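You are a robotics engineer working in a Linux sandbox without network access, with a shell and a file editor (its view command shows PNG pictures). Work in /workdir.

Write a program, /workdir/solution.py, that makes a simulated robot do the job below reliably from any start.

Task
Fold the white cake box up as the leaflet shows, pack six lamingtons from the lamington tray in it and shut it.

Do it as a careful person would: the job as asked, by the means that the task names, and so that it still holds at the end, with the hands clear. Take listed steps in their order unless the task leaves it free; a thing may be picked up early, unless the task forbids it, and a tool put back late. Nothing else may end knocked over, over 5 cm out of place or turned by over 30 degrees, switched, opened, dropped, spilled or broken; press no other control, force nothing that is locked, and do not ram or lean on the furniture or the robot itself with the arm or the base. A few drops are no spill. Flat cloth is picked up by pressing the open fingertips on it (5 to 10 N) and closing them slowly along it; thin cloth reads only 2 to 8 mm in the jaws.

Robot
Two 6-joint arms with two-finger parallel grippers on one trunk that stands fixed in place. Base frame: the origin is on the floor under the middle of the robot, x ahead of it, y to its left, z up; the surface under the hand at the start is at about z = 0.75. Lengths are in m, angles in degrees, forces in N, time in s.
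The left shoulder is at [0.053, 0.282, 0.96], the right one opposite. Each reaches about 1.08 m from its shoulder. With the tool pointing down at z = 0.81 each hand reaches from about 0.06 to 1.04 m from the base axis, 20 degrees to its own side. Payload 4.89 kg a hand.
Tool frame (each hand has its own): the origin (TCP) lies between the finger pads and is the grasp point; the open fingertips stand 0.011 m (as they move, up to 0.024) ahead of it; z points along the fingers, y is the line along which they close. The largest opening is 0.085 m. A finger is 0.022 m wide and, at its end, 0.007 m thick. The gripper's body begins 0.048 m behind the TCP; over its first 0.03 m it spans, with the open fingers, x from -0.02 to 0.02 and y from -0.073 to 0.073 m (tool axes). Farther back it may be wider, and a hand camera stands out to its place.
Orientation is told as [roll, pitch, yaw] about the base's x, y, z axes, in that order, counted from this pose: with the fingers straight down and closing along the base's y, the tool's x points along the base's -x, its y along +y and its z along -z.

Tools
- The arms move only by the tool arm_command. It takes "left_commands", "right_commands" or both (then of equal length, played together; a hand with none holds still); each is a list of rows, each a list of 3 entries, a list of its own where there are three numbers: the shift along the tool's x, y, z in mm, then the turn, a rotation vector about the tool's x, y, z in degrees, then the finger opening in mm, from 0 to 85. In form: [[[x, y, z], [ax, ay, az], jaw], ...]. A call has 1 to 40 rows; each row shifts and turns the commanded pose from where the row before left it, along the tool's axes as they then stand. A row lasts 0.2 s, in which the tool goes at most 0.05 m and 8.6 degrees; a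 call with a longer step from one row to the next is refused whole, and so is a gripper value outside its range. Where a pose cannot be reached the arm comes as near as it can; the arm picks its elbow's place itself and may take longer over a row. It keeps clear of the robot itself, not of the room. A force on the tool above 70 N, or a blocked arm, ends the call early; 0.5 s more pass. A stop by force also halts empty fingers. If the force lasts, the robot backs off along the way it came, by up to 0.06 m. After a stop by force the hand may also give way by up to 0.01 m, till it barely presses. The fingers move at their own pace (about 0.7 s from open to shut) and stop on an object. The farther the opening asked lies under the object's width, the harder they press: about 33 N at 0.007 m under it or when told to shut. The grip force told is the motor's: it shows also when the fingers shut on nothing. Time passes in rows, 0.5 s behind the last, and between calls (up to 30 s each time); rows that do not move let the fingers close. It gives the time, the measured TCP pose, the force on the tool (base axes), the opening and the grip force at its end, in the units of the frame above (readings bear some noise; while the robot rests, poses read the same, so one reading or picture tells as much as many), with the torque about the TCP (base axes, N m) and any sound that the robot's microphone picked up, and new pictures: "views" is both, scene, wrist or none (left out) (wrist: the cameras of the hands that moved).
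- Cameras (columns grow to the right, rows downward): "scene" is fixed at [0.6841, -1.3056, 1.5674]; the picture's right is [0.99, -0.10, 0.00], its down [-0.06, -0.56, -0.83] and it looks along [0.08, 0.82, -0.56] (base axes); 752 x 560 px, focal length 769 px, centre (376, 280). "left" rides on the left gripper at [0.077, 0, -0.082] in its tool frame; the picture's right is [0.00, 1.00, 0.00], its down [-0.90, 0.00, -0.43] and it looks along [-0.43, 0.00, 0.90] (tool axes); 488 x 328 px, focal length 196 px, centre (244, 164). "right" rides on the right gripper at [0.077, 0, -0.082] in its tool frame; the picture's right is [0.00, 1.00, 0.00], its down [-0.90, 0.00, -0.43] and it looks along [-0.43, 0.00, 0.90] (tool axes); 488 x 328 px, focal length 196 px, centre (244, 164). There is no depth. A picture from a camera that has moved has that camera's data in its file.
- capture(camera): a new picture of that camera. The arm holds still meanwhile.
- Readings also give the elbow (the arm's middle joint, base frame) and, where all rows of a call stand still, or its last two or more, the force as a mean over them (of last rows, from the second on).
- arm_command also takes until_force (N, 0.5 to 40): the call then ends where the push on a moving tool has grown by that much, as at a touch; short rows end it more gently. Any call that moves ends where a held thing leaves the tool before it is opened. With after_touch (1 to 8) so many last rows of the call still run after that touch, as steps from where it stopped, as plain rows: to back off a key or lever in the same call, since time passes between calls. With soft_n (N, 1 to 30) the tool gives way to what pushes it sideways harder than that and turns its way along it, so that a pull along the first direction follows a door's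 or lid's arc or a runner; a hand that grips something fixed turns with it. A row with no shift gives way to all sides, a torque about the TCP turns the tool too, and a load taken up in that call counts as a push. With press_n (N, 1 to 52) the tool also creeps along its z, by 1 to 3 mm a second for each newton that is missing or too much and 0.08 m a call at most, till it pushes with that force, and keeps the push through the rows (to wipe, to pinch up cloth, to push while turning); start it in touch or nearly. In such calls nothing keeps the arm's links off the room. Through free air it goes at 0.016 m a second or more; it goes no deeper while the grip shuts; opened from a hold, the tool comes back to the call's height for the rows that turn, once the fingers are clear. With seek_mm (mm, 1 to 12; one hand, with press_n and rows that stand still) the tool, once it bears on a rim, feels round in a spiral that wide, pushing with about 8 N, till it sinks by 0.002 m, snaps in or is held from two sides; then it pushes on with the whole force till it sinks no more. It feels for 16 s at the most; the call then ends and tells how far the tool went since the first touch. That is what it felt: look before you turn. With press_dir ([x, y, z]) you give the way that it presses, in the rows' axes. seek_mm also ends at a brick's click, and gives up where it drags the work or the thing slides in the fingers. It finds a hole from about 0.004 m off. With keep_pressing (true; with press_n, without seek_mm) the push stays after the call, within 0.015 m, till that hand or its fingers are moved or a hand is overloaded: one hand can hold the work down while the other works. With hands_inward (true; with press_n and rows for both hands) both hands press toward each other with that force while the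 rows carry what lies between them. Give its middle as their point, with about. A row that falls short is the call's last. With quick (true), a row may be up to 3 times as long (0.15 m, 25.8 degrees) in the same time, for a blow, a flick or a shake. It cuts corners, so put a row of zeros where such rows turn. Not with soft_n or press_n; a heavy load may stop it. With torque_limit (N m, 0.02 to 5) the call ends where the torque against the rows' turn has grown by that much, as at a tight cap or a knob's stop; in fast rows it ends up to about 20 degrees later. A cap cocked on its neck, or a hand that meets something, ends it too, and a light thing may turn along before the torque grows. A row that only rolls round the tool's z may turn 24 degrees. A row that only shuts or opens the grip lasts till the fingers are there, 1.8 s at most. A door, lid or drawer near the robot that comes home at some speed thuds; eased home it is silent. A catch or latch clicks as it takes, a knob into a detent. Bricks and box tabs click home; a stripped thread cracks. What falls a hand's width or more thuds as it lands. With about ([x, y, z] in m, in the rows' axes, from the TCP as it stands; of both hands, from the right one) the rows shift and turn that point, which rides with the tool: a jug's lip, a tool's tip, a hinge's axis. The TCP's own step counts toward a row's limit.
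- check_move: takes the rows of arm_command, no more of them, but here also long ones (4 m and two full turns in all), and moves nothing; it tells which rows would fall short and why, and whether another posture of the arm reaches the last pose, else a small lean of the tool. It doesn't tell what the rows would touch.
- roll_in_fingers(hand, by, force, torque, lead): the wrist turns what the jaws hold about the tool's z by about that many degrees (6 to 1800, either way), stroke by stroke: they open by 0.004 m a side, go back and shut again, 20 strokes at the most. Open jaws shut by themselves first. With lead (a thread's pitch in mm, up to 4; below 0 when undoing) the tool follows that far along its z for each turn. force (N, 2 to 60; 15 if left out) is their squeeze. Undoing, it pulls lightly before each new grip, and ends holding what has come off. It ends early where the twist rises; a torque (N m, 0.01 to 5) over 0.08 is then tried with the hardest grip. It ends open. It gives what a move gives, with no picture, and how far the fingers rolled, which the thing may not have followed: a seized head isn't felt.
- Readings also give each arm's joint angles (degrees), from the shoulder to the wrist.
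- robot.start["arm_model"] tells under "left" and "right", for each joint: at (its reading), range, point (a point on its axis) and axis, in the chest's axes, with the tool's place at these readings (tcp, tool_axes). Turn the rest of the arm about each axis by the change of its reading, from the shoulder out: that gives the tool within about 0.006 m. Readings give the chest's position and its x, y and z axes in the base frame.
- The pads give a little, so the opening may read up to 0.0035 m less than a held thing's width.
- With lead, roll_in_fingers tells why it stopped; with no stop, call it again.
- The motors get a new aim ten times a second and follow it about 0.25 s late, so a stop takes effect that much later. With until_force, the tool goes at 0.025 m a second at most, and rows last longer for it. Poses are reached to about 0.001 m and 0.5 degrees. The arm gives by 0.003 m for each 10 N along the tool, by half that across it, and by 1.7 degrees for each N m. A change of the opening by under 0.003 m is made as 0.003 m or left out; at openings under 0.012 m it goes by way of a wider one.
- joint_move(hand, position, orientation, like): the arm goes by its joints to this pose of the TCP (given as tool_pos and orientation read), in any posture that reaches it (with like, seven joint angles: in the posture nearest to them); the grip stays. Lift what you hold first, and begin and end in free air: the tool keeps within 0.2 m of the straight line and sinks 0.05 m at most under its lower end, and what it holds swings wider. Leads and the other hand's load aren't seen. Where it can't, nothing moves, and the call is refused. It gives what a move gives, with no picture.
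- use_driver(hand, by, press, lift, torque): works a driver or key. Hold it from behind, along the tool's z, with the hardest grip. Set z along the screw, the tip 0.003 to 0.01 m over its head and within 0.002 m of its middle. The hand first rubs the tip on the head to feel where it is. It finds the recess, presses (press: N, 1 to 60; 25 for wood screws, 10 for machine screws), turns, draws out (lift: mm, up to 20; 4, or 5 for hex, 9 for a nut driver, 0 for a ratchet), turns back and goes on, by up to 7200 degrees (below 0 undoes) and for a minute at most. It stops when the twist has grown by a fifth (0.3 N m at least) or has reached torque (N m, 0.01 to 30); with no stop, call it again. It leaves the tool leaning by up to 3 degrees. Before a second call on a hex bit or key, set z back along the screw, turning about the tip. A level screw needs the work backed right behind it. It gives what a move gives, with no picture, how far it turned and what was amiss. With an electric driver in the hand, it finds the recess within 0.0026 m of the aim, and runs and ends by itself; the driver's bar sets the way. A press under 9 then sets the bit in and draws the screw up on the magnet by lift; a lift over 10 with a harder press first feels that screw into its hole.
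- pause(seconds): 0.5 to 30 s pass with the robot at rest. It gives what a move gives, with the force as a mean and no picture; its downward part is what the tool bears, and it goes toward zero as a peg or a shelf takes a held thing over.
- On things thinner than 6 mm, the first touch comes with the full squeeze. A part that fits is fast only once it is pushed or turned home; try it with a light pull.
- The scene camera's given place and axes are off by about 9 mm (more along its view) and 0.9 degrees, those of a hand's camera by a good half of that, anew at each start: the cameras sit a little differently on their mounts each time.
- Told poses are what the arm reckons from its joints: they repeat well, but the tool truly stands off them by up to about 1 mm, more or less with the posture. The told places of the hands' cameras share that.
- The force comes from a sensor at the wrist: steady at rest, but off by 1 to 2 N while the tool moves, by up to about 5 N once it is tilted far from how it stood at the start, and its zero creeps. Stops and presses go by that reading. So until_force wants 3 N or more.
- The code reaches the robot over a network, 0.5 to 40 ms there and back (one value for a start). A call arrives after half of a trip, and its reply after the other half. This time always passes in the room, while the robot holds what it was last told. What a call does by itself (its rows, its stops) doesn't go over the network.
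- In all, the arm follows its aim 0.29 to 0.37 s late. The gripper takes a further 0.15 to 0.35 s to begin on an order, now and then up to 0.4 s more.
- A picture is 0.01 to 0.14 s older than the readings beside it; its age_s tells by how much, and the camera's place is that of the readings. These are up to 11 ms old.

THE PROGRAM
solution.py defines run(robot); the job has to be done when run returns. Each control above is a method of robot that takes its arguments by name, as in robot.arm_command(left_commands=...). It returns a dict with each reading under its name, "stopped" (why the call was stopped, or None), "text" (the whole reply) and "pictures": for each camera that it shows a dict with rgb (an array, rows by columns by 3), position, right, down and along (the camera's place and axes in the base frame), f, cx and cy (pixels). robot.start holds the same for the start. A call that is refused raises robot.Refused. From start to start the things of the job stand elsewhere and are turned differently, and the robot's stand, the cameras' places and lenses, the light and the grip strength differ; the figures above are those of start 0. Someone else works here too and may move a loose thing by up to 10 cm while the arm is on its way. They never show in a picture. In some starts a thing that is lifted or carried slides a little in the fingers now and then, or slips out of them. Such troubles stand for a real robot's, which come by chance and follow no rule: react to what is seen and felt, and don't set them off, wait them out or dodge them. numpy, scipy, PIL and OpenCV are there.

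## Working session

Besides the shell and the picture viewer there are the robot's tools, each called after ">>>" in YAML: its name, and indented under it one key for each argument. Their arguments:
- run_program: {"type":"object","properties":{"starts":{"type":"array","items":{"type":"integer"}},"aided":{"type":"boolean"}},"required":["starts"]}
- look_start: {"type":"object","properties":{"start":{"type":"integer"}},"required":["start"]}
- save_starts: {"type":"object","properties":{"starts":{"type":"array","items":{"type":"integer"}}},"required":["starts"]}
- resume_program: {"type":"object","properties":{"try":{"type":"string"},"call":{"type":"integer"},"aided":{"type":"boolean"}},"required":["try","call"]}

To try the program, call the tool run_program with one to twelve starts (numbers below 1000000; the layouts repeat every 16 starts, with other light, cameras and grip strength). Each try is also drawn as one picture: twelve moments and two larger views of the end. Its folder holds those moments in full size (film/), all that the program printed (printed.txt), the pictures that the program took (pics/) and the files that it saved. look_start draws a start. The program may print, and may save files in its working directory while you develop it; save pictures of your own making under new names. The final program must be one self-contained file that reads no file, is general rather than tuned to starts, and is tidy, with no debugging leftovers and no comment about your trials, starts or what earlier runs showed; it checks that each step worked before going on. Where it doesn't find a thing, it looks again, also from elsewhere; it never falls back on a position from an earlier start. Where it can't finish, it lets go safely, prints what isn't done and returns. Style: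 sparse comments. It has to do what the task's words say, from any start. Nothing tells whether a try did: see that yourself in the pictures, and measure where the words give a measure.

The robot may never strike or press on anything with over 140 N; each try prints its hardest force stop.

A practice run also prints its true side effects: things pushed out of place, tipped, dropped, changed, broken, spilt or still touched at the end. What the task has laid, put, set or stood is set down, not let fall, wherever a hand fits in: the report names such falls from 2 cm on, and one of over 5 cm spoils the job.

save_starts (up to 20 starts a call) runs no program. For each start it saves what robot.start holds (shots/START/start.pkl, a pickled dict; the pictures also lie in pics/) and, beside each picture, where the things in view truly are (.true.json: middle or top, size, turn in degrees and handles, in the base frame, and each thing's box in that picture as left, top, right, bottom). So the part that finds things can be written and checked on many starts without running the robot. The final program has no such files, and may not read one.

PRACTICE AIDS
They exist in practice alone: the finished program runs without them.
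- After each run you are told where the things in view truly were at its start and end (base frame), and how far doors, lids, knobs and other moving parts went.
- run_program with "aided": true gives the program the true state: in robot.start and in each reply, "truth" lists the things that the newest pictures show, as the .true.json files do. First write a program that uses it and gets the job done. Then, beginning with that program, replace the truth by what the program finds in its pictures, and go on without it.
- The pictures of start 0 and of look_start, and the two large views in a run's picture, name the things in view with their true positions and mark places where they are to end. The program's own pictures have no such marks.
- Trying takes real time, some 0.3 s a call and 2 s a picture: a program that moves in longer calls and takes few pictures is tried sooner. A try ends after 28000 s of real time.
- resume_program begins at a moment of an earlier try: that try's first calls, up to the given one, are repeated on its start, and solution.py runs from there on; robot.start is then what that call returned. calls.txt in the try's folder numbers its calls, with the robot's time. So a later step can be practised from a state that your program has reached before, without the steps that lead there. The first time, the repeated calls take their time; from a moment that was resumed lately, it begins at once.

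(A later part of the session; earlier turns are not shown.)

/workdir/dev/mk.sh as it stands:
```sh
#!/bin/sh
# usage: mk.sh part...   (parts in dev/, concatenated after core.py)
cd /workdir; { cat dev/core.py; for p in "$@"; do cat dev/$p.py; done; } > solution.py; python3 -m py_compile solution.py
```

>>> run_program:
  starts: [6,8,3]
  aided: true

```text
start 6: the program crashed; ended at 2 s after 3 calls; force stops 0; side effects: none; picture: runs/039_start6/film.png
truly, at the start (base frame, m): white cake box middle [0.753, -0.354, 0.751], turned 152.0 degrees; lamington middle [0.717, 0.101, 0.769], turned 147.0 degrees; white cake box inside top [0.752, -0.356, 0.753], turned 152.0 degrees; lamington middle [0.748, -0.001, 0.769], turned 150.0 degrees; lamington middle [0.681, 0.034, 0.769], turned 156.0 degrees; lamington middle [0.645, -0.033, 0.769], turned 149.0 degrees; lamington middle [0.712, -0.068, 0.769], turned 158.0 degrees; lamington middle [0.784, 0.065, 0.769], turned 155.0 degrees; white cake box back wall middle [0.705, -0.444, 0.751], turned to -0.0 degrees (shut 90.0, open 0.0); white cake box lid middle [0.66, -0.53, 0.751], turned to -0.0 degrees (shut 90.0, open 0.0); white cake box right back ear middle [0.596, -0.385, 0.751], turned to 0.0 degrees (shut 90.0, open 0.0); white cake box right lid wing middle [0.559, -0.48, 0.751], turned to 0.0 degrees (shut 90.0, open 0.0); white cake box right side middle [0.643, -0.296, 0.751], turned to 0.0 degrees (shut 90.0, open 0.0); white cake box left back ear middle [0.815, -0.501, 0.751], turned to 0.0 degrees (shut 90.0, open 0.0); white cake box left lid wing middle [0.758, -0.585, 0.751], turned to 0.0 degrees (shut 90.0, open 0.0); white cake box lid flap middle [0.617,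 -0.611, 0.751], turned to 0.0 degrees (shut 90.0, open 0.0)
truly, at the end (base frame, m): white cake box middle [0.753, -0.354, 0.751], turned 152.0 degrees; lamington middle [0.717, 0.101, 0.769], turned 147.0 degrees; white cake box inside top [0.752, -0.356, 0.753], turned 152.0 degrees; lamington middle [0.748, -0.001, 0.769], turned 150.0 degrees; lamington middle [0.681, 0.034, 0.769], turned 156.0 degrees; lamington middle [0.645, -0.033, 0.769], turned 149.0 degrees; lamington middle [0.712, -0.068, 0.769], turned 158.0 degrees; lamington middle [0.784, 0.065, 0.769], turned 155.0 degrees; white cake box right front ear middle [0.69, -0.208, 0.751], turned to -0.0 degrees (shut 90.0, open 0.0); white cake box right side middle [0.643, -0.296, 0.751], turned to 0.0 degrees (shut 90.0, open 0.0); white cake box front wall middle [0.801, -0.264, 0.751], turned to -0.0 degrees (shut 90.0, open 0.0); white cake box wall top middle [0.815, -0.237, 0.751], turned to -0.0 degrees (shut 90.0, open 0.0); white cake box inner wall middle [0.829, -0.21, 0.751], turned to -0.0 degrees (shut 90.0, open 0.0); white cake box right back ear middle [0.596, -0.385, 0.751], turned to 0.0 degrees (shut 90.0, open 0.0); white cake box back wall middle [0.705, -0.444, 0.751], turned to -0.0 degrees (shut 90.0, open 0.0); lamington tray middle [0.714, 0.016, 0.756], turned 152.0 degrees
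truly, parts that move: white cake box back wall turns from 90 (shut) to 0 (open) degrees: -0 at the start, -0 to -0 on the way, -0 at the end; white cake box lid turns from 90 (shut) to 0 (open) degrees: -0 at the start, -0 to -0 on the way, -0 at the end; white cake box right back ear turns from 90 (shut) to 0 (open) degrees: 0 at the start, 0 to 0 on the way, 0 at the end; white cake box right lid wing turns from 90 (shut) to 0 (open) degrees: 0 at the start, 0 to 0 on the way, 0 at the end; white cake box right side turns from 90 (shut) to 0 (open) degrees: 0 at the start, 0 to 0 on the way, 0 at the end; white cake box left back ear turns from 90 (shut) to 0 (open) degrees: 0 at the start, 0 to 0 on the way, 0 at the end; white cake box left lid wing turns from 90 (shut) to 0 (open) degrees: 0 at the start, 0 to 0 on the way, 0 at the end; white cake box lid flap turns from 90 (shut) to 0 (open) degrees: 0 at the start, 0 to 0 on the way, 0 at the end
== make_room
Traceback (most recent call last):
  File "solution.py", line 582, in run
    getattr(job, step)()
    ~~~~~~~~~~~~~~~~~~^^
  File "solution.py", line 279, in make_room
    self.box = self.sight.box('right', 'first')
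               ~~~~~~~~~~~~~~^^^^^^^^^^^^^^^^^^
  File "solution.py", line 200, in box
    T = {t['name'][15:]: t for t in self.shot(hand, tag) if t['name'].startswith('white')}
                                    ~~~~~~~~~^^^^^^^^^^^
  File "solution.py", line 197, in shot
    pickle.dump(dict(tag=tag, hand=hand, pic=r['pictures'][hand], tool=a.measured(hand), jaw=a.opening(hand), truth=T, own=len(r['truth']), time=r['time_s']), open(f'look_{self.n:03d}.pkl', 'wb'))
                                                                                                                                                 ~^^^^^^^^^^
KeyError: 'time_s'

start 8: the program crashed; ended at 2 s after 3 calls; force stops 0; side effects: none; picture: runs/039_start8/film.png
truly, at the start (base frame, m): white cake box middle [0.807, -0.034, 0.751], turned -152.0 degrees; lamington middle [0.839, 0.321, 0.769], turned 0.0 degrees; white cake box inside top [0.808, -0.036, 0.753], turned -152.0 degrees; lamington middle [0.758, 0.251, 0.769], turned -1.0 degrees; lamington middle [0.768, 0.402, 0.769], turned 2.0 degrees; lamington middle [0.834, 0.246, 0.769], turned -9.0 degrees; lamington middle [0.844, 0.397, 0.769], turned -7.0 degrees; lamington middle [0.763, 0.327, 0.769], turned -6.0 degrees; white cake box right side middle [0.698, -0.092, 0.751], turned to -0.0 degrees (shut 90.0, open 0.0); white cake box right front ear middle [0.651, -0.004, 0.751], turned to -0.0 degrees (shut 90.0, open 0.0); white cake box right back ear middle [0.745, -0.181, 0.751], turned to 0.0 degrees (shut 90.0, open 0.0); lamington tray middle [0.801, 0.324, 0.756], turned -4.0 degrees; white cake box front wall middle [0.76, 0.056, 0.751], turned to -0.0 degrees (shut 90.0, open 0.0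); white cake box wall top middle [0.745, 0.083, 0.751], turned to -0.0 degrees (shut 90.0, open 0.0); white cake box right lid wing middle [0.802, -0.265, 0.751], turned to 0.0 degrees (shut 90.0, open 0.0); white cake box inner wall middle [0.731, 0.11, 0.751], turned to -0.0 degrees (shut 90.0, open 0.0)
truly, at the end (base frame, m): white cake box middle [0.807, -0.034, 0.751], turned -152.0 degrees; lamington middle [0.839, 0.321, 0.769], turned 0.0 degrees; white cake box inside top [0.808, -0.036, 0.753], turned -152.0 degrees; lamington middle [0.758, 0.251, 0.769], turned -1.0 degrees; lamington middle [0.768, 0.402, 0.769], turned 2.0 degrees; lamington middle [0.834, 0.246, 0.769], turned -9.0 degrees; lamington middle [0.844, 0.397, 0.769], turned -7.0 degrees; lamington middle [0.763, 0.327, 0.769], turned -6.0 degrees; white cake box right back ear middle [0.745, -0.181, 0.751], turned to 0.0 degrees (shut 90.0, open 0.0); white cake box right lid wing middle [0.802, -0.265, 0.751], turned to 0.0 degrees (shut 90.0, open 0.0); white cake box inner wall middle [0.731, 0.11, 0.751], turned to -0.0 degrees (shut 90.0, open 0.0); white cake box wall top middle [0.745, 0.083, 0.751], turned to -0.0 degrees (shut 90.0, open 0.0); white cake box right side middle [0.698, -0.092, 0.751], turned to -0.0 degrees (shut 90.0, open 0.0); white cake box front wall middle [0.76, 0.056, 0.751], turned to -0.0 degrees (shut 90.0, open 0.0); lamington tray middle [0.801, 0.324, 0.756], turned -4.0 degrees; white cake box right front ear middle [0.651, -0.004, 0.751], turned to -0.0 degrees (shut 90.0, open 0.0)
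truly, parts that move: white cake box right side turns from 90 (shut) to 0 (open) degrees: -0 at the start, -0 to -0 on the way, -0 at the end; white cake box right front ear turns from 90 (shut) to 0 (open) degrees: -0 at the start, -0 to -0 on the way, -0 at the end; white cake box right back ear turns from 90 (shut) to 0 (open) degrees: 0 at the start, 0 to 0 on the way, 0 at the end; white cake box front wall turns from 90 (shut) to 0 (open) degrees: -0 at the start, -0 to -0 on the way, -0 at the end; white cake box wall top turns from 90 (shut) to 0 (open) degrees: -0 at the start, -0 to -0 on the way, -0 at the end; white cake box right lid wing turns from 90 (shut) to 0 (open) degrees: 0 at the start, 0 to 0 on the way, 0 at the end; white cake box inner wall turns from 90 (shut) to 0 (open) degrees: -0 at the start, -0 to -0 on the way, -0 at the end
== make_room
Traceback (most recent call last):
  File "solution.py", line 582, in run
    getattr(job, step)()
    ~~~~~~~~~~~~~~~~~~^^
  File "solution.py", line 279, in make_room
    self.box = self.sight.box('right', 'first')
               ~~~~~~~~~~~~~~^^^^^^^^^^^^^^^^^^
  File "solution.py", line 200, in box
    T = {t['name'][15:]: t for t in self.shot(hand, tag) if t['name'].startswith('white')}
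                                    ~~~~~~~~~^^^^^^^^^^^
  File "solution.py", line 197, in shot
    pickle.dump(dict(tag=tag, hand=hand, pic=r['pictures'][hand], tool=a.measured(hand), jaw=a.opening(hand), truth=T, own=len(r['truth']), time=r['time_s']), open(f'look_{self.n:03d}.pkl', 'wb'))
                                                                                                                                                 ~^^^^^^^^^^
KeyError: 'time_s'

start 3: the program crashed; ended at 2 s after 3 calls; force stops 0; side effects: none; picture: runs/039_start3/film.png
truly, at the start (base frame, m): white cake box middle [0.738, -0.151, 0.751], turned -160.0 degrees; lamington middle [0.782, 0.159, 0.769], turned 67.0 degrees; white cake box inside top [0.739, -0.152, 0.753], turned -160.0 degrees; lamington middle [0.711, 0.187, 0.769], turned 75.0 degrees; lamington middle [0.853, 0.132, 0.769], turned 72.0 degrees; lamington middle [0.809, 0.23, 0.769], turned 73.0 degrees; lamington middle [0.88, 0.203, 0.769], turned 64.0 degrees; lamington middle [0.738, 0.257, 0.769], turned 66.0 degrees; white cake box right front ear middle [0.588, -0.098, 0.751], turned to -0.0 degrees (shut 90.0, open 0.0); white cake box right side middle [0.621, -0.192, 0.751], turned to -0.0 degrees (shut 90.0, open 0.0); white cake box front wall middle [0.704, -0.055, 0.751], turned to -0.0 degrees (shut 90.0, open 0.0); white cake box wall top middle [0.694, -0.026, 0.751], turned to -0.0 degrees (shut 90.0, open 0.0); white cake box inner wall middle [0.684, 0.003, 0.751], turned to -0.0 degrees (shut 90.0, open 0.0); white cake box right back ear middle [0.655, -0.286, 0.751], turned to 0.0 degrees (shut 90.0, open 0.0); white cake box back wall middle [0.773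, -0.246, 0.751], turned to -0.0 degrees (shut 90.0, open 0.0); lamington tray middle [0.796, 0.195, 0.756], turned 69.0 degrees
truly, at the end (base frame, m): white cake box middle [0.738, -0.151, 0.751], turned -160.0 degrees; lamington middle [0.782, 0.159, 0.769], turned 67.0 degrees; white cake box inside top [0.739, -0.152, 0.753], turned -160.0 degrees; lamington middle [0.711, 0.187, 0.769], turned 75.0 degrees; lamington middle [0.853, 0.132, 0.769], turned 72.0 degrees; lamington middle [0.809, 0.23, 0.769], turned 73.0 degrees; lamington middle [0.88, 0.203, 0.769], turned 64.0 degrees; lamington middle [0.738, 0.257, 0.769], turned 66.0 degrees; white cake box right back ear middle [0.655, -0.286, 0.751], turned to 0.0 degrees (shut 90.0, open 0.0); white cake box back wall middle [0.773, -0.246, 0.751], turned to -0.0 degrees (shut 90.0, open 0.0); white cake box right side middle [0.621, -0.192, 0.751], turned to -0.0 degrees (shut 90.0, open 0.0); white cake box right lid wing middle [0.7, -0.378, 0.751], turned to 0.0 degrees (shut 90.0, open 0.0); white cake box lid middle [0.805, -0.337, 0.751], turned to -0.0 degrees (shut 90.0, open 0.0); lamington tray middle [0.796, 0.195, 0.756], turned 69.0 degrees; white cake box right front ear middle [0.588, -0.098, 0.751], turned to -0.0 degrees (shut 90.0, open 0.0); white cake box left back ear middle [0.889, -0.203, 0.751], turned to 0.0 degrees (shut 90.0, open 0.0)
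truly, parts that move: white cake box right front ear turns from 90 (shut) to 0 (open) degrees: -0 at the start, -0 to -0 on the way, -0 at the end; white cake box right side turns from 90 (shut) to 0 (open) degrees: -0 at the start, -0 to -0 on the way, -0 at the end; white cake box front wall turns from 90 (shut) to 0 (open) degrees: -0 at the start, -0 to -0 on the way, -0 at the end; white cake box wall top turns from 90 (shut) to 0 (open) degrees: -0 at the start, -0 to -0 on the way, -0 at the end; white cake box inner wall turns from 90 (shut) to 0 (open) degrees: -0 at the start, -0 to -0 on the way, -0 at the end; white cake box right back ear turns from 90 (shut) to 0 (open) degrees: 0 at the start, 0 to 0 on the way, 0 at the end; white cake box back wall turns from 90 (shut) to 0 (open) degrees: -0 at the start, -0 to -0 on the way, -0 at the end; white cake box right lid wing turns from 90 (shut) to 0 (open) degrees: 0 at the start, 0 to 0 on the way, 0 at the end
== make_room
Traceback (most recent call last):
  File "solution.py", line 582, in run
    getattr(job, step)()
    ~~~~~~~~~~~~~~~~~~^^
  File "solution.py", line 279, in make_room
    self.box = self.sight.box('right', 'first')
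               ~~~~~~~~~~~~~~^^^^^^^^^^^^^^^^^^
  File "solution.py", line 200, in box
    T = {t['name'][15:]: t for t in self.shot(hand, tag) if t['name'].startswith('white')}
                                    ~~~~~~~~~^^^^^^^^^^^
  File "solution.py", line 197, in shot
    pickle.dump(dict(tag=tag, hand=hand, pic=r['pictures'][hand], tool=a.measured(hand), jaw=a.opening(hand), truth=T, own=len(r['truth']), time=r['time_s']), open(f'look_{self.n:03d}.pkl', 'wb'))
                                                                                                                                                 ~^^^^^^^^^^
KeyError: 'time_s'
```

```bash
cd /workdir && sed -i "s/time=r\['time_s'\]/time=a.last['time_s']/" dev/aided.py && dev/mk.sh aided job dbg
```

```text
(no output)
```

>>> run_program:
  starts: [6]
  aided: true

```text
start 6: the program ran to its end; ended at 573 s after 383 calls; force stops 0; side effects: none; picture: runs/040_start6/film.png
truly, at the start (base frame, m): white cake box middle [0.753, -0.354, 0.751], turned 152.0 degrees; lamington middle [0.717, 0.101, 0.769], turned 147.0 degrees; white cake box inside top [0.752, -0.356, 0.753], turned 152.0 degrees; lamington middle [0.748, -0.001, 0.769], turned 150.0 degrees; lamington middle [0.681, 0.034, 0.769], turned 156.0 degrees; lamington middle [0.645, -0.033, 0.769], turned 149.0 degrees; lamington middle [0.712, -0.068, 0.769], turned 158.0 degrees; lamington middle [0.784, 0.065, 0.769], turned 155.0 degrees; white cake box back wall middle [0.705, -0.444, 0.751], turned to -0.0 degrees (shut 90.0, open 0.0); white cake box lid middle [0.66, -0.53, 0.751], turned to -0.0 degrees (shut 90.0, open 0.0); white cake box right back ear middle [0.596, -0.385, 0.751], turned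 to 0.0 degrees (shut 90.0, open 0.0); white cake box right lid wing middle [0.559, -0.48, 0.751], turned to 0.0 degrees (shut 90.0, open 0.0); white cake box right side middle [0.643, -0.296, 0.751], turned to 0.0 degrees (shut 90.0, open 0.0); white cake box left back ear middle [0.815, -0.501, 0.751], turned to 0.0 degrees (shut 90.0, open 0.0); white cake box left lid wing middle [0.758, -0.585, 0.751], turned to 0.0 degrees (shut 90.0, open 0.0); white cake box lid flap middle [0.617, -0.611, 0.751], turned to 0.0 degrees (shut 90.0, open 0.0)
truly, at the end (base frame, m): white cake box middle [0.733, -0.289, 0.751], turned -159.0 degrees; lamington middle [0.836, -0.333, 0.768], turned 137.0 degrees; white cake box inside top [0.734, -0.29, 0.753], turned -159.0 degrees; lamington middle [0.744, -0.307, 0.768], turned 113.0 degrees; lamington middle [0.702, -0.37, 0.768], turned 86.0 degrees; lamington middle [0.815, -0.297, 0.768], turned 137.0 degrees; lamington middle [0.726, -0.262, 0.768], turned 112.0 degrees; lamington middle [0.686, -0.329, 0.768], turned 87.0 degrees; white cake box right side middle [0.637, -0.325, 0.778], turned to 76.2 degrees (shut 90.0, open 0.0); white cake box right back ear middle [0.69, -0.393, 0.785], turned to 66.3 degrees (shut 90.0, open 0.0); white cake box right front ear middle [0.637, -0.244, 0.785], turned to 81.1 degrees (shut 90.0, open 0.0); white cake box front wall middle [0.698, -0.196, 0.763], turned to 23.9 degrees (shut 90.0, open 0.0); white cake box right lid wing middle [0.719, -0.509, 0.772], turned to 93.7 degrees (shut 90.0, open 0.0); white cake box wall top middle [0.689, -0.169, 0.775], turned to -1.5 degrees (shut 90.0, open 0.0); white cake box back wall middle [0.769, -0.384, 0.751], turned to 0.0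 degrees (shut 90.0, open 0.0); white cake box inner wall middle [0.679, -0.143, 0.786], turned to -1.5 degrees (shut 90.0, open 0.0)
truly, parts that move: white cake box back wall turns from 90 (shut) to 0 (open) degrees: -0 at the start, -0.1 to 0.4 on the way, 0 at the end; white cake box lid turns from 90 (shut) to 0 (open) degrees: -0 at the start, -0 to 0.1 on the way, -0 at the end; white cake box right back ear turns from 90 (shut) to 0 (open) degrees: 0 at the start, 0 to 153.2 on the way, 66.3 at the end; white cake box right lid wing turns from 90 (shut) to 0 (open) degrees: 0 at the start, 0 to 160 on the way, 93.7 at the end; white cake box right side turns from 90 (shut) to 0 (open) degrees: 0 at the start, 0 to 133.4 on the way, 76.2 at the end; white cake box left back ear turns from 90 (shut) to 0 (open) degrees: 0 at the start, 0 to 0.4 on the way, 0.1 at the end; white cake box left lid wing turns from 90 (shut) to 0 (open) degrees: 0 at the start, 0 to 1.5 on the way, 0.2 at the end; white cake box lid flap turns from 90 (shut) to 0 (open) degrees: 0 at the start, 0 to 111.4 on the way, 58.9 at the end
oad r [-212.   151.     0.1] F[1.2 8.9 3.2] j20.0
331s load r [-212.3  150.6    0.1] F[ 1.8 10.   3.4] j20.0
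343s held r [-215.    68.1   18.1] F[1.  0.2 3.3] j19.7 rbe=86.9 rlw=160.0 rs=78.6
349s LOOK wings [0.713, -0.129, 0.752] 179.0 rbe=86.9 rlw=93.7 rs=78.6
355s load r [-326.5    1.6    0.1] F[-13.3   2.1   1.2] j20.0
362s held r [-267.    -0.1   39.3] F[-2.9  0.6  2.5] j20.0 lf=111.4 rbe=86.9 rlw=93.7 rs=78.6
368s LOOK flap [0.713, -0.129, 0.752] 179.0 lf=59.0 rbe=86.9 rlw=93.7 rs=78.6
MISS left [  0.7  -0.4 -21.5] [ 1.4  3.1 -1.1]
== raise_back
380s LOOK braced [0.712, -0.129, 0.752] 179.0 fw=28.7 lf=59.0 rbe=86.9 rfe=81.0 rs=78.6
391s back held r [-37.3   1.  194.8] F[-0.2  0.1  0.5] j20.0 fw=29.7 rbe=86.8 rfe=80.9 rs=78.6
MISS left [ -0.2  -0.1 -15. ] [ 0.2  1.6 -1.2]
402s LOOK back up [0.713, -0.104, 0.752] 179.0 fw=29.7 lf=58.7 rbe=86.8 rfe=80.9 rlw=93.7 rs=78.6
== pack
cake True 4.7 4.1 [ 0.   0.4 -0.1]
  TXT left hand out of reach, approached as far as the arm can: row 3 (row 3: joint 3 at its end (1 is at the shoulder); short by 0.041 m and 0.0 degrees)
cake True 3.8 3.5 [ 0.9  0.5 -0.9]
STOP stopped in row 3 (left hand): the held thing left the tool; the commanded pose is now the measured one
cake True 3.9 4.2 [0.6 0.5 0.2]
cake True 3.5 3.9 [0.2 0.1 0.1]
cake True 3.6 3.7 [0.3 0.8 0.5]
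STOP stopped in row 3 (left hand): the held thing left the tool; the commanded pose is now the measured one
cake True 3.7 3.5 [0.9 0.8 0.3]
512s LOOK packed [0.711, -0.108, 0.751] 177.0 fw=24.0 iw=-1.6 lf=58.7 rbe=86.8 rfe=80.9 rlw=93.7 rs=78.5 wt=-1.6
== shut
529s lid r [-17.5  -0.1 102.8] F[ 0.3 -0.5  0.5] j20.0 fw=24.1 iw=-1.6 rbe=86.8 rfe=80.9 rs=78.5 wt=-1.6
MISS left [  0.3  -0.2 -14.7] [-0.6  1.4 -0.6]
536s flap in l [68.4  1.3 65.4] F[ 1.3  0.5 -0.4] j20.0 r [-12.9   0.3  96.1] F[ 0.8 -0.7  0.7] j20.0 fw=24.1 iw=-1.6 rbe=86.8 rfe=80.9 rs=78.5 wt=-1.6
538s lowered l [74.2  1.  63.4] F[ 1.3 -0.5 -0.4] j20.0 r [-4.1  0.6 74.7] F[ 0.8 -0.5  0.8] j20.0 fw=24.1 iw=-1.6 rbe=86.8 rfe=80.9 rs=78.5 wt=-1.6
542s shut r [-1.3  0.2 63.6] F[ 0.4 -0.3  0.9] j20.0 fw=24.1 iw=-1.6 rbe=86.8 rfe=80.9 rs=78.5 wt=-1.6
548s LOOK shut [0.711, -0.106, 0.751] 177.0 fw=24.1 iw=-1.6 rbe=86.8 rfe=80.9 rs=78.5 wt=-1.6
== tidy_up
TRAY back [715. 190. 756.] 152.0 2
563s tray pinched l [175.7  68.3   4.1] F[ 0.9 -0.2 -0.1] j2.7
567s tray slid l [ 3.  59.7  3.9] F[3.  0.5 1.2] j2.7
573s LOOK end [0.733, -0.289, 0.751] -159.0 fw=23.9 iw=-1.5 rbe=66.3 rfe=81.1 rlw=93.7 rs=76.2 wt=-1.5
```

```bash
cd /workdir; head -120 runs/040_start6/printed.txt; ls runs/040_start6 | head -50
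```

```text
== make_room
2s LOOK first [0.753, -0.354, 0.751] 152.0 
TRAY first [714.  16. 756.] 152.0 2
7s tray pinched l [175.5 208.    5.6] F[-0.3 -0.6  1.1] j2.7
11s tray slid l [329.1 288.7   5.6] F[-1.3 -1.2  0.4] j2.7
TRAY room [715. 190. 756.] 152.0 2
18s LOOK cal1 [0.753, -0.354, 0.751] 152.0 
21s LOOK cal2 [0.753, -0.354, 0.751] 152.0 
27s LOOK cal3 [0.753, -0.354, 0.751] 152.0 
30s LOOK cal4 [0.753, -0.354, 0.751] 152.0 
== square_up
44s LOOK dragged [0.724, -0.233, 0.752] 167.0 
56s LOOK dragged [0.716, -0.208, 0.752] 174.0 
67s LOOK dragged [0.712, -0.203, 0.752] 177.0 
== fold_sides
72s LOOK lcal1 [0.712, -0.203, 0.752] 177.0 
  TXT left hand out of reach, approached as far as the arm can: row 2 (row 2: joint 3 at its end (1 is at the shoulder); short by 0.022 m and 0.0 degrees)
73s LOOK lcal2 [0.712, -0.203, 0.752] 177.0 
75s LOOK lcal3 [0.712, -0.203, 0.752] 177.0 
84s LOOK held [0.712, -0.203, 0.751] 177.0 
89s load r [ -14.3 -163.6    2.1] F[-0.1 -7.1 -0.1] j20.0
90s load r [ -14.4 -163.4    2.6] F[  0.9 -14.   -0.3] j20.0
105s held r [-16.6 -78.   37.7] F[ 1.1 -0.3  0.9] j20.0 
113s load r [-14.3 162.5  -0. ] F[-0.6  8.1  3.4] j19.7
114s load r [-14.2 162.4  -0. ] F[-0.3 11.6  3.6] j19.7
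129s held r [-16.5  75.7  37.8] F[0.1 1.  3. ] j20.0 rs=133.4
133s LOOK sides [0.714, -0.204, 0.751] 177.0 rs=78.2
== fold_ears
142s ear held r [-41.5 -75.4  34.7] F[-0.4 -0.  -0.4] rs=78.2
153s ear held r [-41.2  76.4  35.2] F[-0.9 -0.5  0. ] rbe=152.9 rs=70.5
157s LOOK back ears [0.715, -0.204, 0.751] 177.0 rbe=87.2 rs=69.9
MISS left [ -0.1  -0.6 -20.2] [ 0.2  1.4 -1.1]
166s LOOK held front [0.713, -0.203, 0.752] 177.0 rbe=87.2 rs=69.9
173s ear held r [ 42.  -72.   35.5] F[0.1 0.2 0.1] rbe=87.2 rs=69.9
182s ear held r [42.4 74.8 36.3] F[ 0.4 -1.1  0.4] rbe=87.2 rfe=150.2 rs=72.0
186s LOOK ears [0.713, -0.203, 0.752] 177.0 rbe=87.2 rfe=81.2 rs=69.7
== raise_front
MISS left [ 0.   0.2 -7.8] [-0.3  2.  -1.6]
198s LOOK before front [0.714, -0.203, 0.751] 177.0 rbe=87.2 rfe=81.2 rs=69.7
205s load l [200.5  -1.9  -0. ] F[11.6 -1.   0. ] j19.7
MISS right [  0.2   0.9 -15. ] [0.4 0.8 0.6]
222s LOOK front raised [0.714, -0.204, 0.752] 177.0 rbe=87.1 rs=69.7
== roll_front
228s pinched r [-10.5 -96.9   9.7] F[ 0.3 -0.8  0.8] fw=38.5 rbe=87.1
228s LOOK pinched [0.714, -0.204, 0.752] 177.0 fw=38.5 rbe=87.1
237s hooked l [33.9  0.3 69.8] F[-0.4 -0.6  0.2] fw=38.7 rfe=81.1 rs=69.7
244s pinched r [-9.9 96.   9. ] F[0.8 0.9 1. ] j2.7 fw=37.6 rbe=87.0 rfe=85.7 rs=89.6
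254s opened l [52.9  1.  64.2] F[ 0.2 -0.6 -0.1] j48.1 fw=37.6 rbe=87.0 rfe=85.7 rs=89.7
259s rolled l [62.2  0.8 17. ] F[-0.2  0.5  1.1] j26.7 fw=33.0 rbe=87.0 rfe=85.1 rs=89.7
266s squeezed l [70.2  0.8 17.1] F[ 0.1 -0.1 -0.3] fw=28.2 rbe=87.0 rfe=84.2 rs=89.6
274s pressed l [67.1  0.7 45.9] F[ 0.8 -0.5  0.1] fw=27.7 rbe=87.0 rfe=84.0 rs=89.6
283s LOOK rolled [0.714, -0.219, 0.752] 177.0 fw=28.6 rbe=87.0 rfe=81.3 rs=78.8
== fold_lid_flaps
286s wall pinched l [70.4 -0.6 24.9] F[-0.4 -0.1  0.3]
295s LOOK shifted [0.712, -0.129, 0.752] 179.0 fw=28.6 rbe=86.9 rfe=81.0 rs=78.6
CLOSE -13 at 295s
303s LOOK lid held [0.712, -0.129, 0.752] 179.0 rbe=86.9 rs=78.6
308s load r [-212.  -150.6    2.2] F[ 1.4 -6.6  0.7] j20.0
309s load r [-212.1 -150.4    2.5] F[  1.8 -11.    0.2] j20.0
322s held r [-214.3  -67.8   17.7] F[ 0.8 -0.9  0.7] j20.0 rbe=86.9 rs=78.6
330s load r [-212.   151.     0.1] F[1.2 8.9 3.2] j20.0
331s load r [-212.3  150.6    0.1] F[ 1.8 10.   3.4] j20.0
343s held r [-215.    68.1   18.1] F[1.  0.2 3.3] j19.7 rbe=86.9 rlw=160.0 rs=78.6
349s LOOK wings [0.713, -0.129, 0.752] 179.0 rbe=86.9 rlw=93.7 rs=78.6
355s load r [-326.5    1.6    0.1] F[-13.3   2.1   1.2] j20.0
362s held r [-267.    -0.1   39.3] F[-2.9  0.6  2.5] j20.0 lf=111.4 rbe=86.9 rlw=93.7 rs=78.6
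368s LOOK flap [0.713, -0.129, 0.752] 179.0 lf=59.0 rbe=86.9 rlw=93.7 rs=78.6
MISS left [  0.7  -0.4 -21.5] [ 1.4  3.1 -1.1]
== raise_back
380s LOOK braced [0.712, -0.129, 0.752] 179.0 fw=28.7 lf=59.0 rbe=86.9 rfe=81.0 rs=78.6
391s back held r [-37.3   1.  194.8] F[-0.2  0.1  0.5] j20.0 fw=29.7 rbe=86.8 rfe=80.9 rs=78.6
MISS left [ -0.2  -0.1 -15. ] [ 0.2  1.6 -1.2]
402s LOOK back up [0.713, -0.104, 0.752] 179.0 fw=29.7 lf=58.7 rbe=86.8 rfe=80.9 rlw=93.7 rs=78.6
== pack
cake True 4.7 4.1 [ 0.   0.4 -0.1]
  TXT left hand out of reach, approached as far as the arm can: row 3 (row 3: joint 3 at its end (1 is at the shoulder); short by 0.041 m and 0.0 degrees)
cake True 3.8 3.5 [ 0.9  0.5 -0.9]
STOP stopped in row 3 (left hand): the held thing left the tool; the commanded pose is now the measured one
cake True 3.9 4.2 [0.6 0.5 0.2]
cake True 3.5 3.9 [0.2 0.1 0.1]
cake True 3.6 3.7 [0.3 0.8 0.5]
STOP stopped in row 3 (left hand): the held thing left the tool; the commanded pose is now the measured one
cake True 3.7 3.5 [0.9 0.8 0.3]
512s LOOK packed [0.711, -0.108, 0.751] 177.0 fw=24.0 iw=-1.6 lf=58.7 rbe=86.8 rfe=80.9 rlw=93.7 rs=78.5 wt=-1.6
== shut
529s lid r [-17.5  -0.1 102.8] F[ 0.3 -0.5  0.5] j20.0 fw=24.1 iw=-1.6 rbe=86.8 rfe=80.9 rs=78.5 wt=-1.6
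MISS left [  0.3  -0.2 -14.7] [-0.6  1.4 -0.6]
536s flap in l [68.4  1.3 65.4] F[ 1.3  0.5 -0.4] j20.0 r [-12.9   0.3  96.1] F[ 0.8 -0.7  0.7] j20.0 fw=24.1 iw=-1.6 rbe=86.8 rfe=80.9 rs=78.5 wt=-1.6
538s lowered l [74.2  1.  63.4] F[ 1.3 -0.5 -0.4] j20.0 r [-4.1  0.6 74.7] F[ 0.8 -0.5  0.8] j20.0 fw=24.1 iw=-1.6 rbe=86.8 rfe=80.9 rs=78.5 wt=-1.6
542s shut r [-1.3  0.2 63.6] F[ 0.4 -0.3  0.9] j20.0 fw=24.1 iw=-1.6 rbe=86.8 rfe=80.9 rs=78.5 wt=-1.6
548s LOOK shut [0.711, -0.106, 0.751] 177.0 fw=24.1 iw=-1.6 rbe=86.8 rfe=80.9 rs=78.5 wt=-1.6
== tidy_up
TRAY back [715. 190. 756.] 152.0 2
563s tray pinched l [175.7  68.3   4.1] F[ 0.9 -0.2 -0.1] j2.7
567s tray slid l [ 3.  59.7  3.9] F[3.  0.5 1.2] j2.7
573s LOOK end [0.733, -0.289, 0.751] -159.0 fw=23.9 iw=-1.5 rbe=66.3 rfe=81.1 rlw=93.7 rs=76.2 wt=-1.5
calls.txt
film
film.png
look_001.pkl
look_002.pkl
look_003.pkl
look_004.pkl
look_005.pkl
look_006.pkl
look_007.pkl
look_008.pkl
look_009.pkl
look_010.pkl
look_011.pkl
look_012.pkl
look_013.pkl
look_014.pkl
look_015.pkl
look_016.pkl
look_017.pkl
look_018.pkl
look_019.pkl
look_020.pkl
look_021.pkl
look_022.pkl
look_023.pkl
look_024.pkl
look_025.pkl
look_026.pkl
look_027.pkl
look_028.pkl
look_029.pkl
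look_030.pkl
look_031.pkl
look_032.pkl
look_033.pkl
look_034.pkl
look_035.pkl
look_036.pkl
look_037.pkl
look_038.pkl
look_039.pkl
look_040.pkl
look_041.pkl
look_042.pkl
look_043.pkl
look_044.pkl
look_045.pkl
look_046.pkl
look_047.pkl
```

```bash
cd /workdir; cat dev/core.py; cat dev/mk.sh
```

```text
import re

import numpy as np
import cv2
from scipy.spatial.transform import Rotation as Rot

HANDS = ('left', 'right')
DOWN = np.diag([-1.0, 1.0, -1.0])
X, Y, Z = np.eye(3)
HALF = 1.5
TIP_X, TIP_Y = 11.0, 4.7
SIDE_REST = 76.0


def rot(axis, deg):
    axis = np.asarray(axis, float)
    return Rot.from_rotvec(axis / np.linalg.norm(axis) * np.radians(deg)).as_matrix()


def heading(deg):
    return np.array([np.cos(np.radians(deg)), np.sin(np.radians(deg)), 0.0])


def attitude(camera=90.0, lean=0.0, toward=0.0):
    """Fingers down with the camera at one heading, then the wrist leant toward another."""
    x = heading(camera)
    return rot(heading(toward + 90), lean) @ np.column_stack([x, np.cross(-Z, x), -Z])


def finger_length(jaw):
    return np.interp(jaw, [0, 10, 20, 30, 40, 50, 60, 70, 85], [24.0, 24.5, 24.3, 23.6, 22.5, 21.1, 19.2, 16.6, 11.2])


def sweep(start, end, step):
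    return np.linspace(start, end, int(np.ceil(abs(end - start) / step)) + 1)[1:]


class Frame:
    """A level frame on the table. All lengths are in mm."""

    def __init__(self, x, y, z, yaw):
        self.origin, self.yaw, self.R = np.array([x, y, z], float), yaw, rot(Z, yaw)

    def out(self, p):
        return self.origin + np.asarray(p, float) @ self.R.T

    def into(self, p):
        return (np.asarray(p, float) - self.origin) @ self.R

    def pose(self, p, R, jaw=0.0, x=0.0, y=0.0):
        """The tool pose that puts the point (x, y) of the fingertips' plane at p."""
        R = self.R @ R
        return self.out(p) - R @ [x, y, finger_length(jaw)], R, jaw


class Arms:
    def __init__(self, robot):
        self.robot, self.last = robot, robot.start
        self.aim = {h: self.measured(h) + (min(85.0, self.opening(h)),) for h in HANDS}

    def measured(self, hand):
        turn = Rot.from_euler('xyz', self.last[hand + '_orientation'], degrees=True)
        return np.array(self.last[hand + '_tool_pos']) * 1000, turn.as_matrix() @ DOWN

    def opening(self, hand):
        return self.last[hand + '_opening'] * 1000

    def force(self, hand):
        return np.array(self.last[hand + '_contact_force'])

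    def tip(self, hand):
        p, R = self.measured(hand)
        return p + R[:, 2] * finger_length(self.opening(hand))

    def resync(self, hand):
        self.aim[hand] = self.measured(hand) + (self.aim[hand][2],)

    def shifted(self, hand, by, jaw=None):
        p, R, j = self.aim[hand]
        return p + by, R, j if jaw is None else jaw

    def steps(self, hand, way, step, turn):
        p, R, _ = self.aim[hand]
        poses = []
        for q, Q, jaw in way:
            spin = Rot.from_matrix(R.T @ Q).as_rotvec(degrees=True)
            n = max(1, int(np.ceil(max(np.linalg.norm(q - p) / step, np.linalg.norm(spin) / turn) - 1e-6)))
            for k in np.arange(1, n + 1) / n:
                poses.append((p + (q - p) * k, R @ Rot.from_rotvec(spin * k, degrees=True).as_matrix(), jaw))
            p, R = q, Q
        return poses

    def rows(self, hand, poses):
        rows = []
        for (p, R, _), (q, Q, jaw) in zip([self.aim[hand]] + poses, poses):
            spin = Rot.from_matrix(R.T @ Q).as_rotvec(degrees=True)
            rows.append([(R.T @ (q - p)).tolist(), spin.tolist(), float(jaw)])
        return rows

    def go(self, step=45.0, turn=8.4, left=None, right=None, carrying=False, **options):
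        """Follow a way of poses with one hand or both; tells whether it ran to its end."""
        ways = {h: w for h, w in zip(HANDS, (left, right)) if w}
        while True:
            ways = {h: self.steps(h, w, step, turn) for h, w in ways.items()}
            n = max(map(len, ways.values()))
            ways = {h: w + w[-1:] * (n - len(w)) for h, w in ways.items()}
            done = min(n, 40)
            self.last = self.robot.arm_command(**{h + '_commands': self.rows(h, w[:done]) for h, w in ways.items()}, **options)
            self.note(ways, options)
            stop = self.last['stopped']
            for h, w in ways.items():
                self.aim[h] = w[done - 1]
                if stop or 'press_n' in options or 'out of reach' in self.last['text']:
                    self.resync(h)
            if stop:
                if carrying or 'left the tool' not in stop:
                    return False
                row = re.search(r'row (\d+)', stop)
                done = int(row.group(1)) - 1 if row else done - 1
            if done == n:
                return True
            ways = {h: w[done:] for h, w in ways.items()}

    def note(self, ways, options):
        pass

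    def move(self, hand, way, **options):
        return self.go(**{hand: way}, **options)

    def wait(self, seconds):
        self.last = self.robot.pause(seconds=seconds)

    def touch(self, hand, by, force=3.0):
        return not self.move(hand, [self.shifted(hand, by)], step=2.0, until_force=force)

    def bear_down(self, hand, force, way=None, **options):
        down = self.aim[hand][1].T @ -Z
        return self.move(hand, way or [self.aim[hand]] * 3, press_n=force, press_dir=down.tolist(), keep_pressing=True, **options)

    def lift_off(self, hand, height=25.0):
        self.move(hand, [self.shifted(hand, Z * height)], step=15.0)
        self.resync(hand)


class Crease:
    """A flap's hinge, seen at one place along it; `out` is the heading of the flat flap."""

    def __init__(self, u, v, out, width):
        self.at, self.heading, self.out, self.width = np.array([u, v, HALF]), out, heading(out), width

    def point(self, angle, radius):
        """A point on the flap's outer face."""
        c, s = np.cos(np.radians(angle)), np.sin(np.radians(angle))
        return self.at + self.out * (radius * c + HALF * s) + Z * (radius * s - HALF * c)

    def push_point(self, angle, lap=10.0):
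        """Where a fingertip's edge stands when it holds the flap at that angle."""
        if angle <= 90:
            return self.point(angle, self.width) - Z * lap
        return self.point(angle, self.width - lap)


def front_point(wall, roll, radius, off=HALF):
    """A point on the outer face of the inner wall, with the front wall and the roll-over at these angles."""
    arm = lambda t: X * np.cos(np.radians(t)) + Z * np.sin(np.radians(t))
    hinge = np.array([74, 0, HALF]) + 55 * arm(wall) + 6.6 * arm(wall + roll / 2)
    return hinge + radius * arm(wall + roll) + off * arm(wall + roll - 90)


class Pusher:
    """Two slightly parted fingers, side by side along a flap's edge."""
    JAW = 20.0
    REACH = JAW / 2 + TIP_Y

    def __init__(self, box, crease, camera, toward):
        self.box, self.crease, self.camera, self.toward = box, crease, camera, toward

    def pose(self, p, finger, lean=0.0, swing=0.0):
        """Finger +1 is the one the wrist leans over; a positive swing draws it back from the flap."""
        out, along, R = self.crease.out, heading(self.toward), attitude(self.camera)
        x, y = -TIP_X * np.sign(R[:, 0] @ out), finger * self.REACH * np.sign(R[:, 1] @ along)
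        R = rot(np.cross(along, out), swing) @ attitude(self.camera, lean, self.toward)
        return self.box.pose(p + along * finger * self.REACH, R, self.JAW, x, y)


#!/bin/sh
# usage: mk.sh part...   (parts in dev/, concatenated after core.py)
cd /workdir; { cat dev/core.py; for p in "$@"; do cat dev/$p.py; done; } > solution.py; python3 -m py_compile solution.py
```

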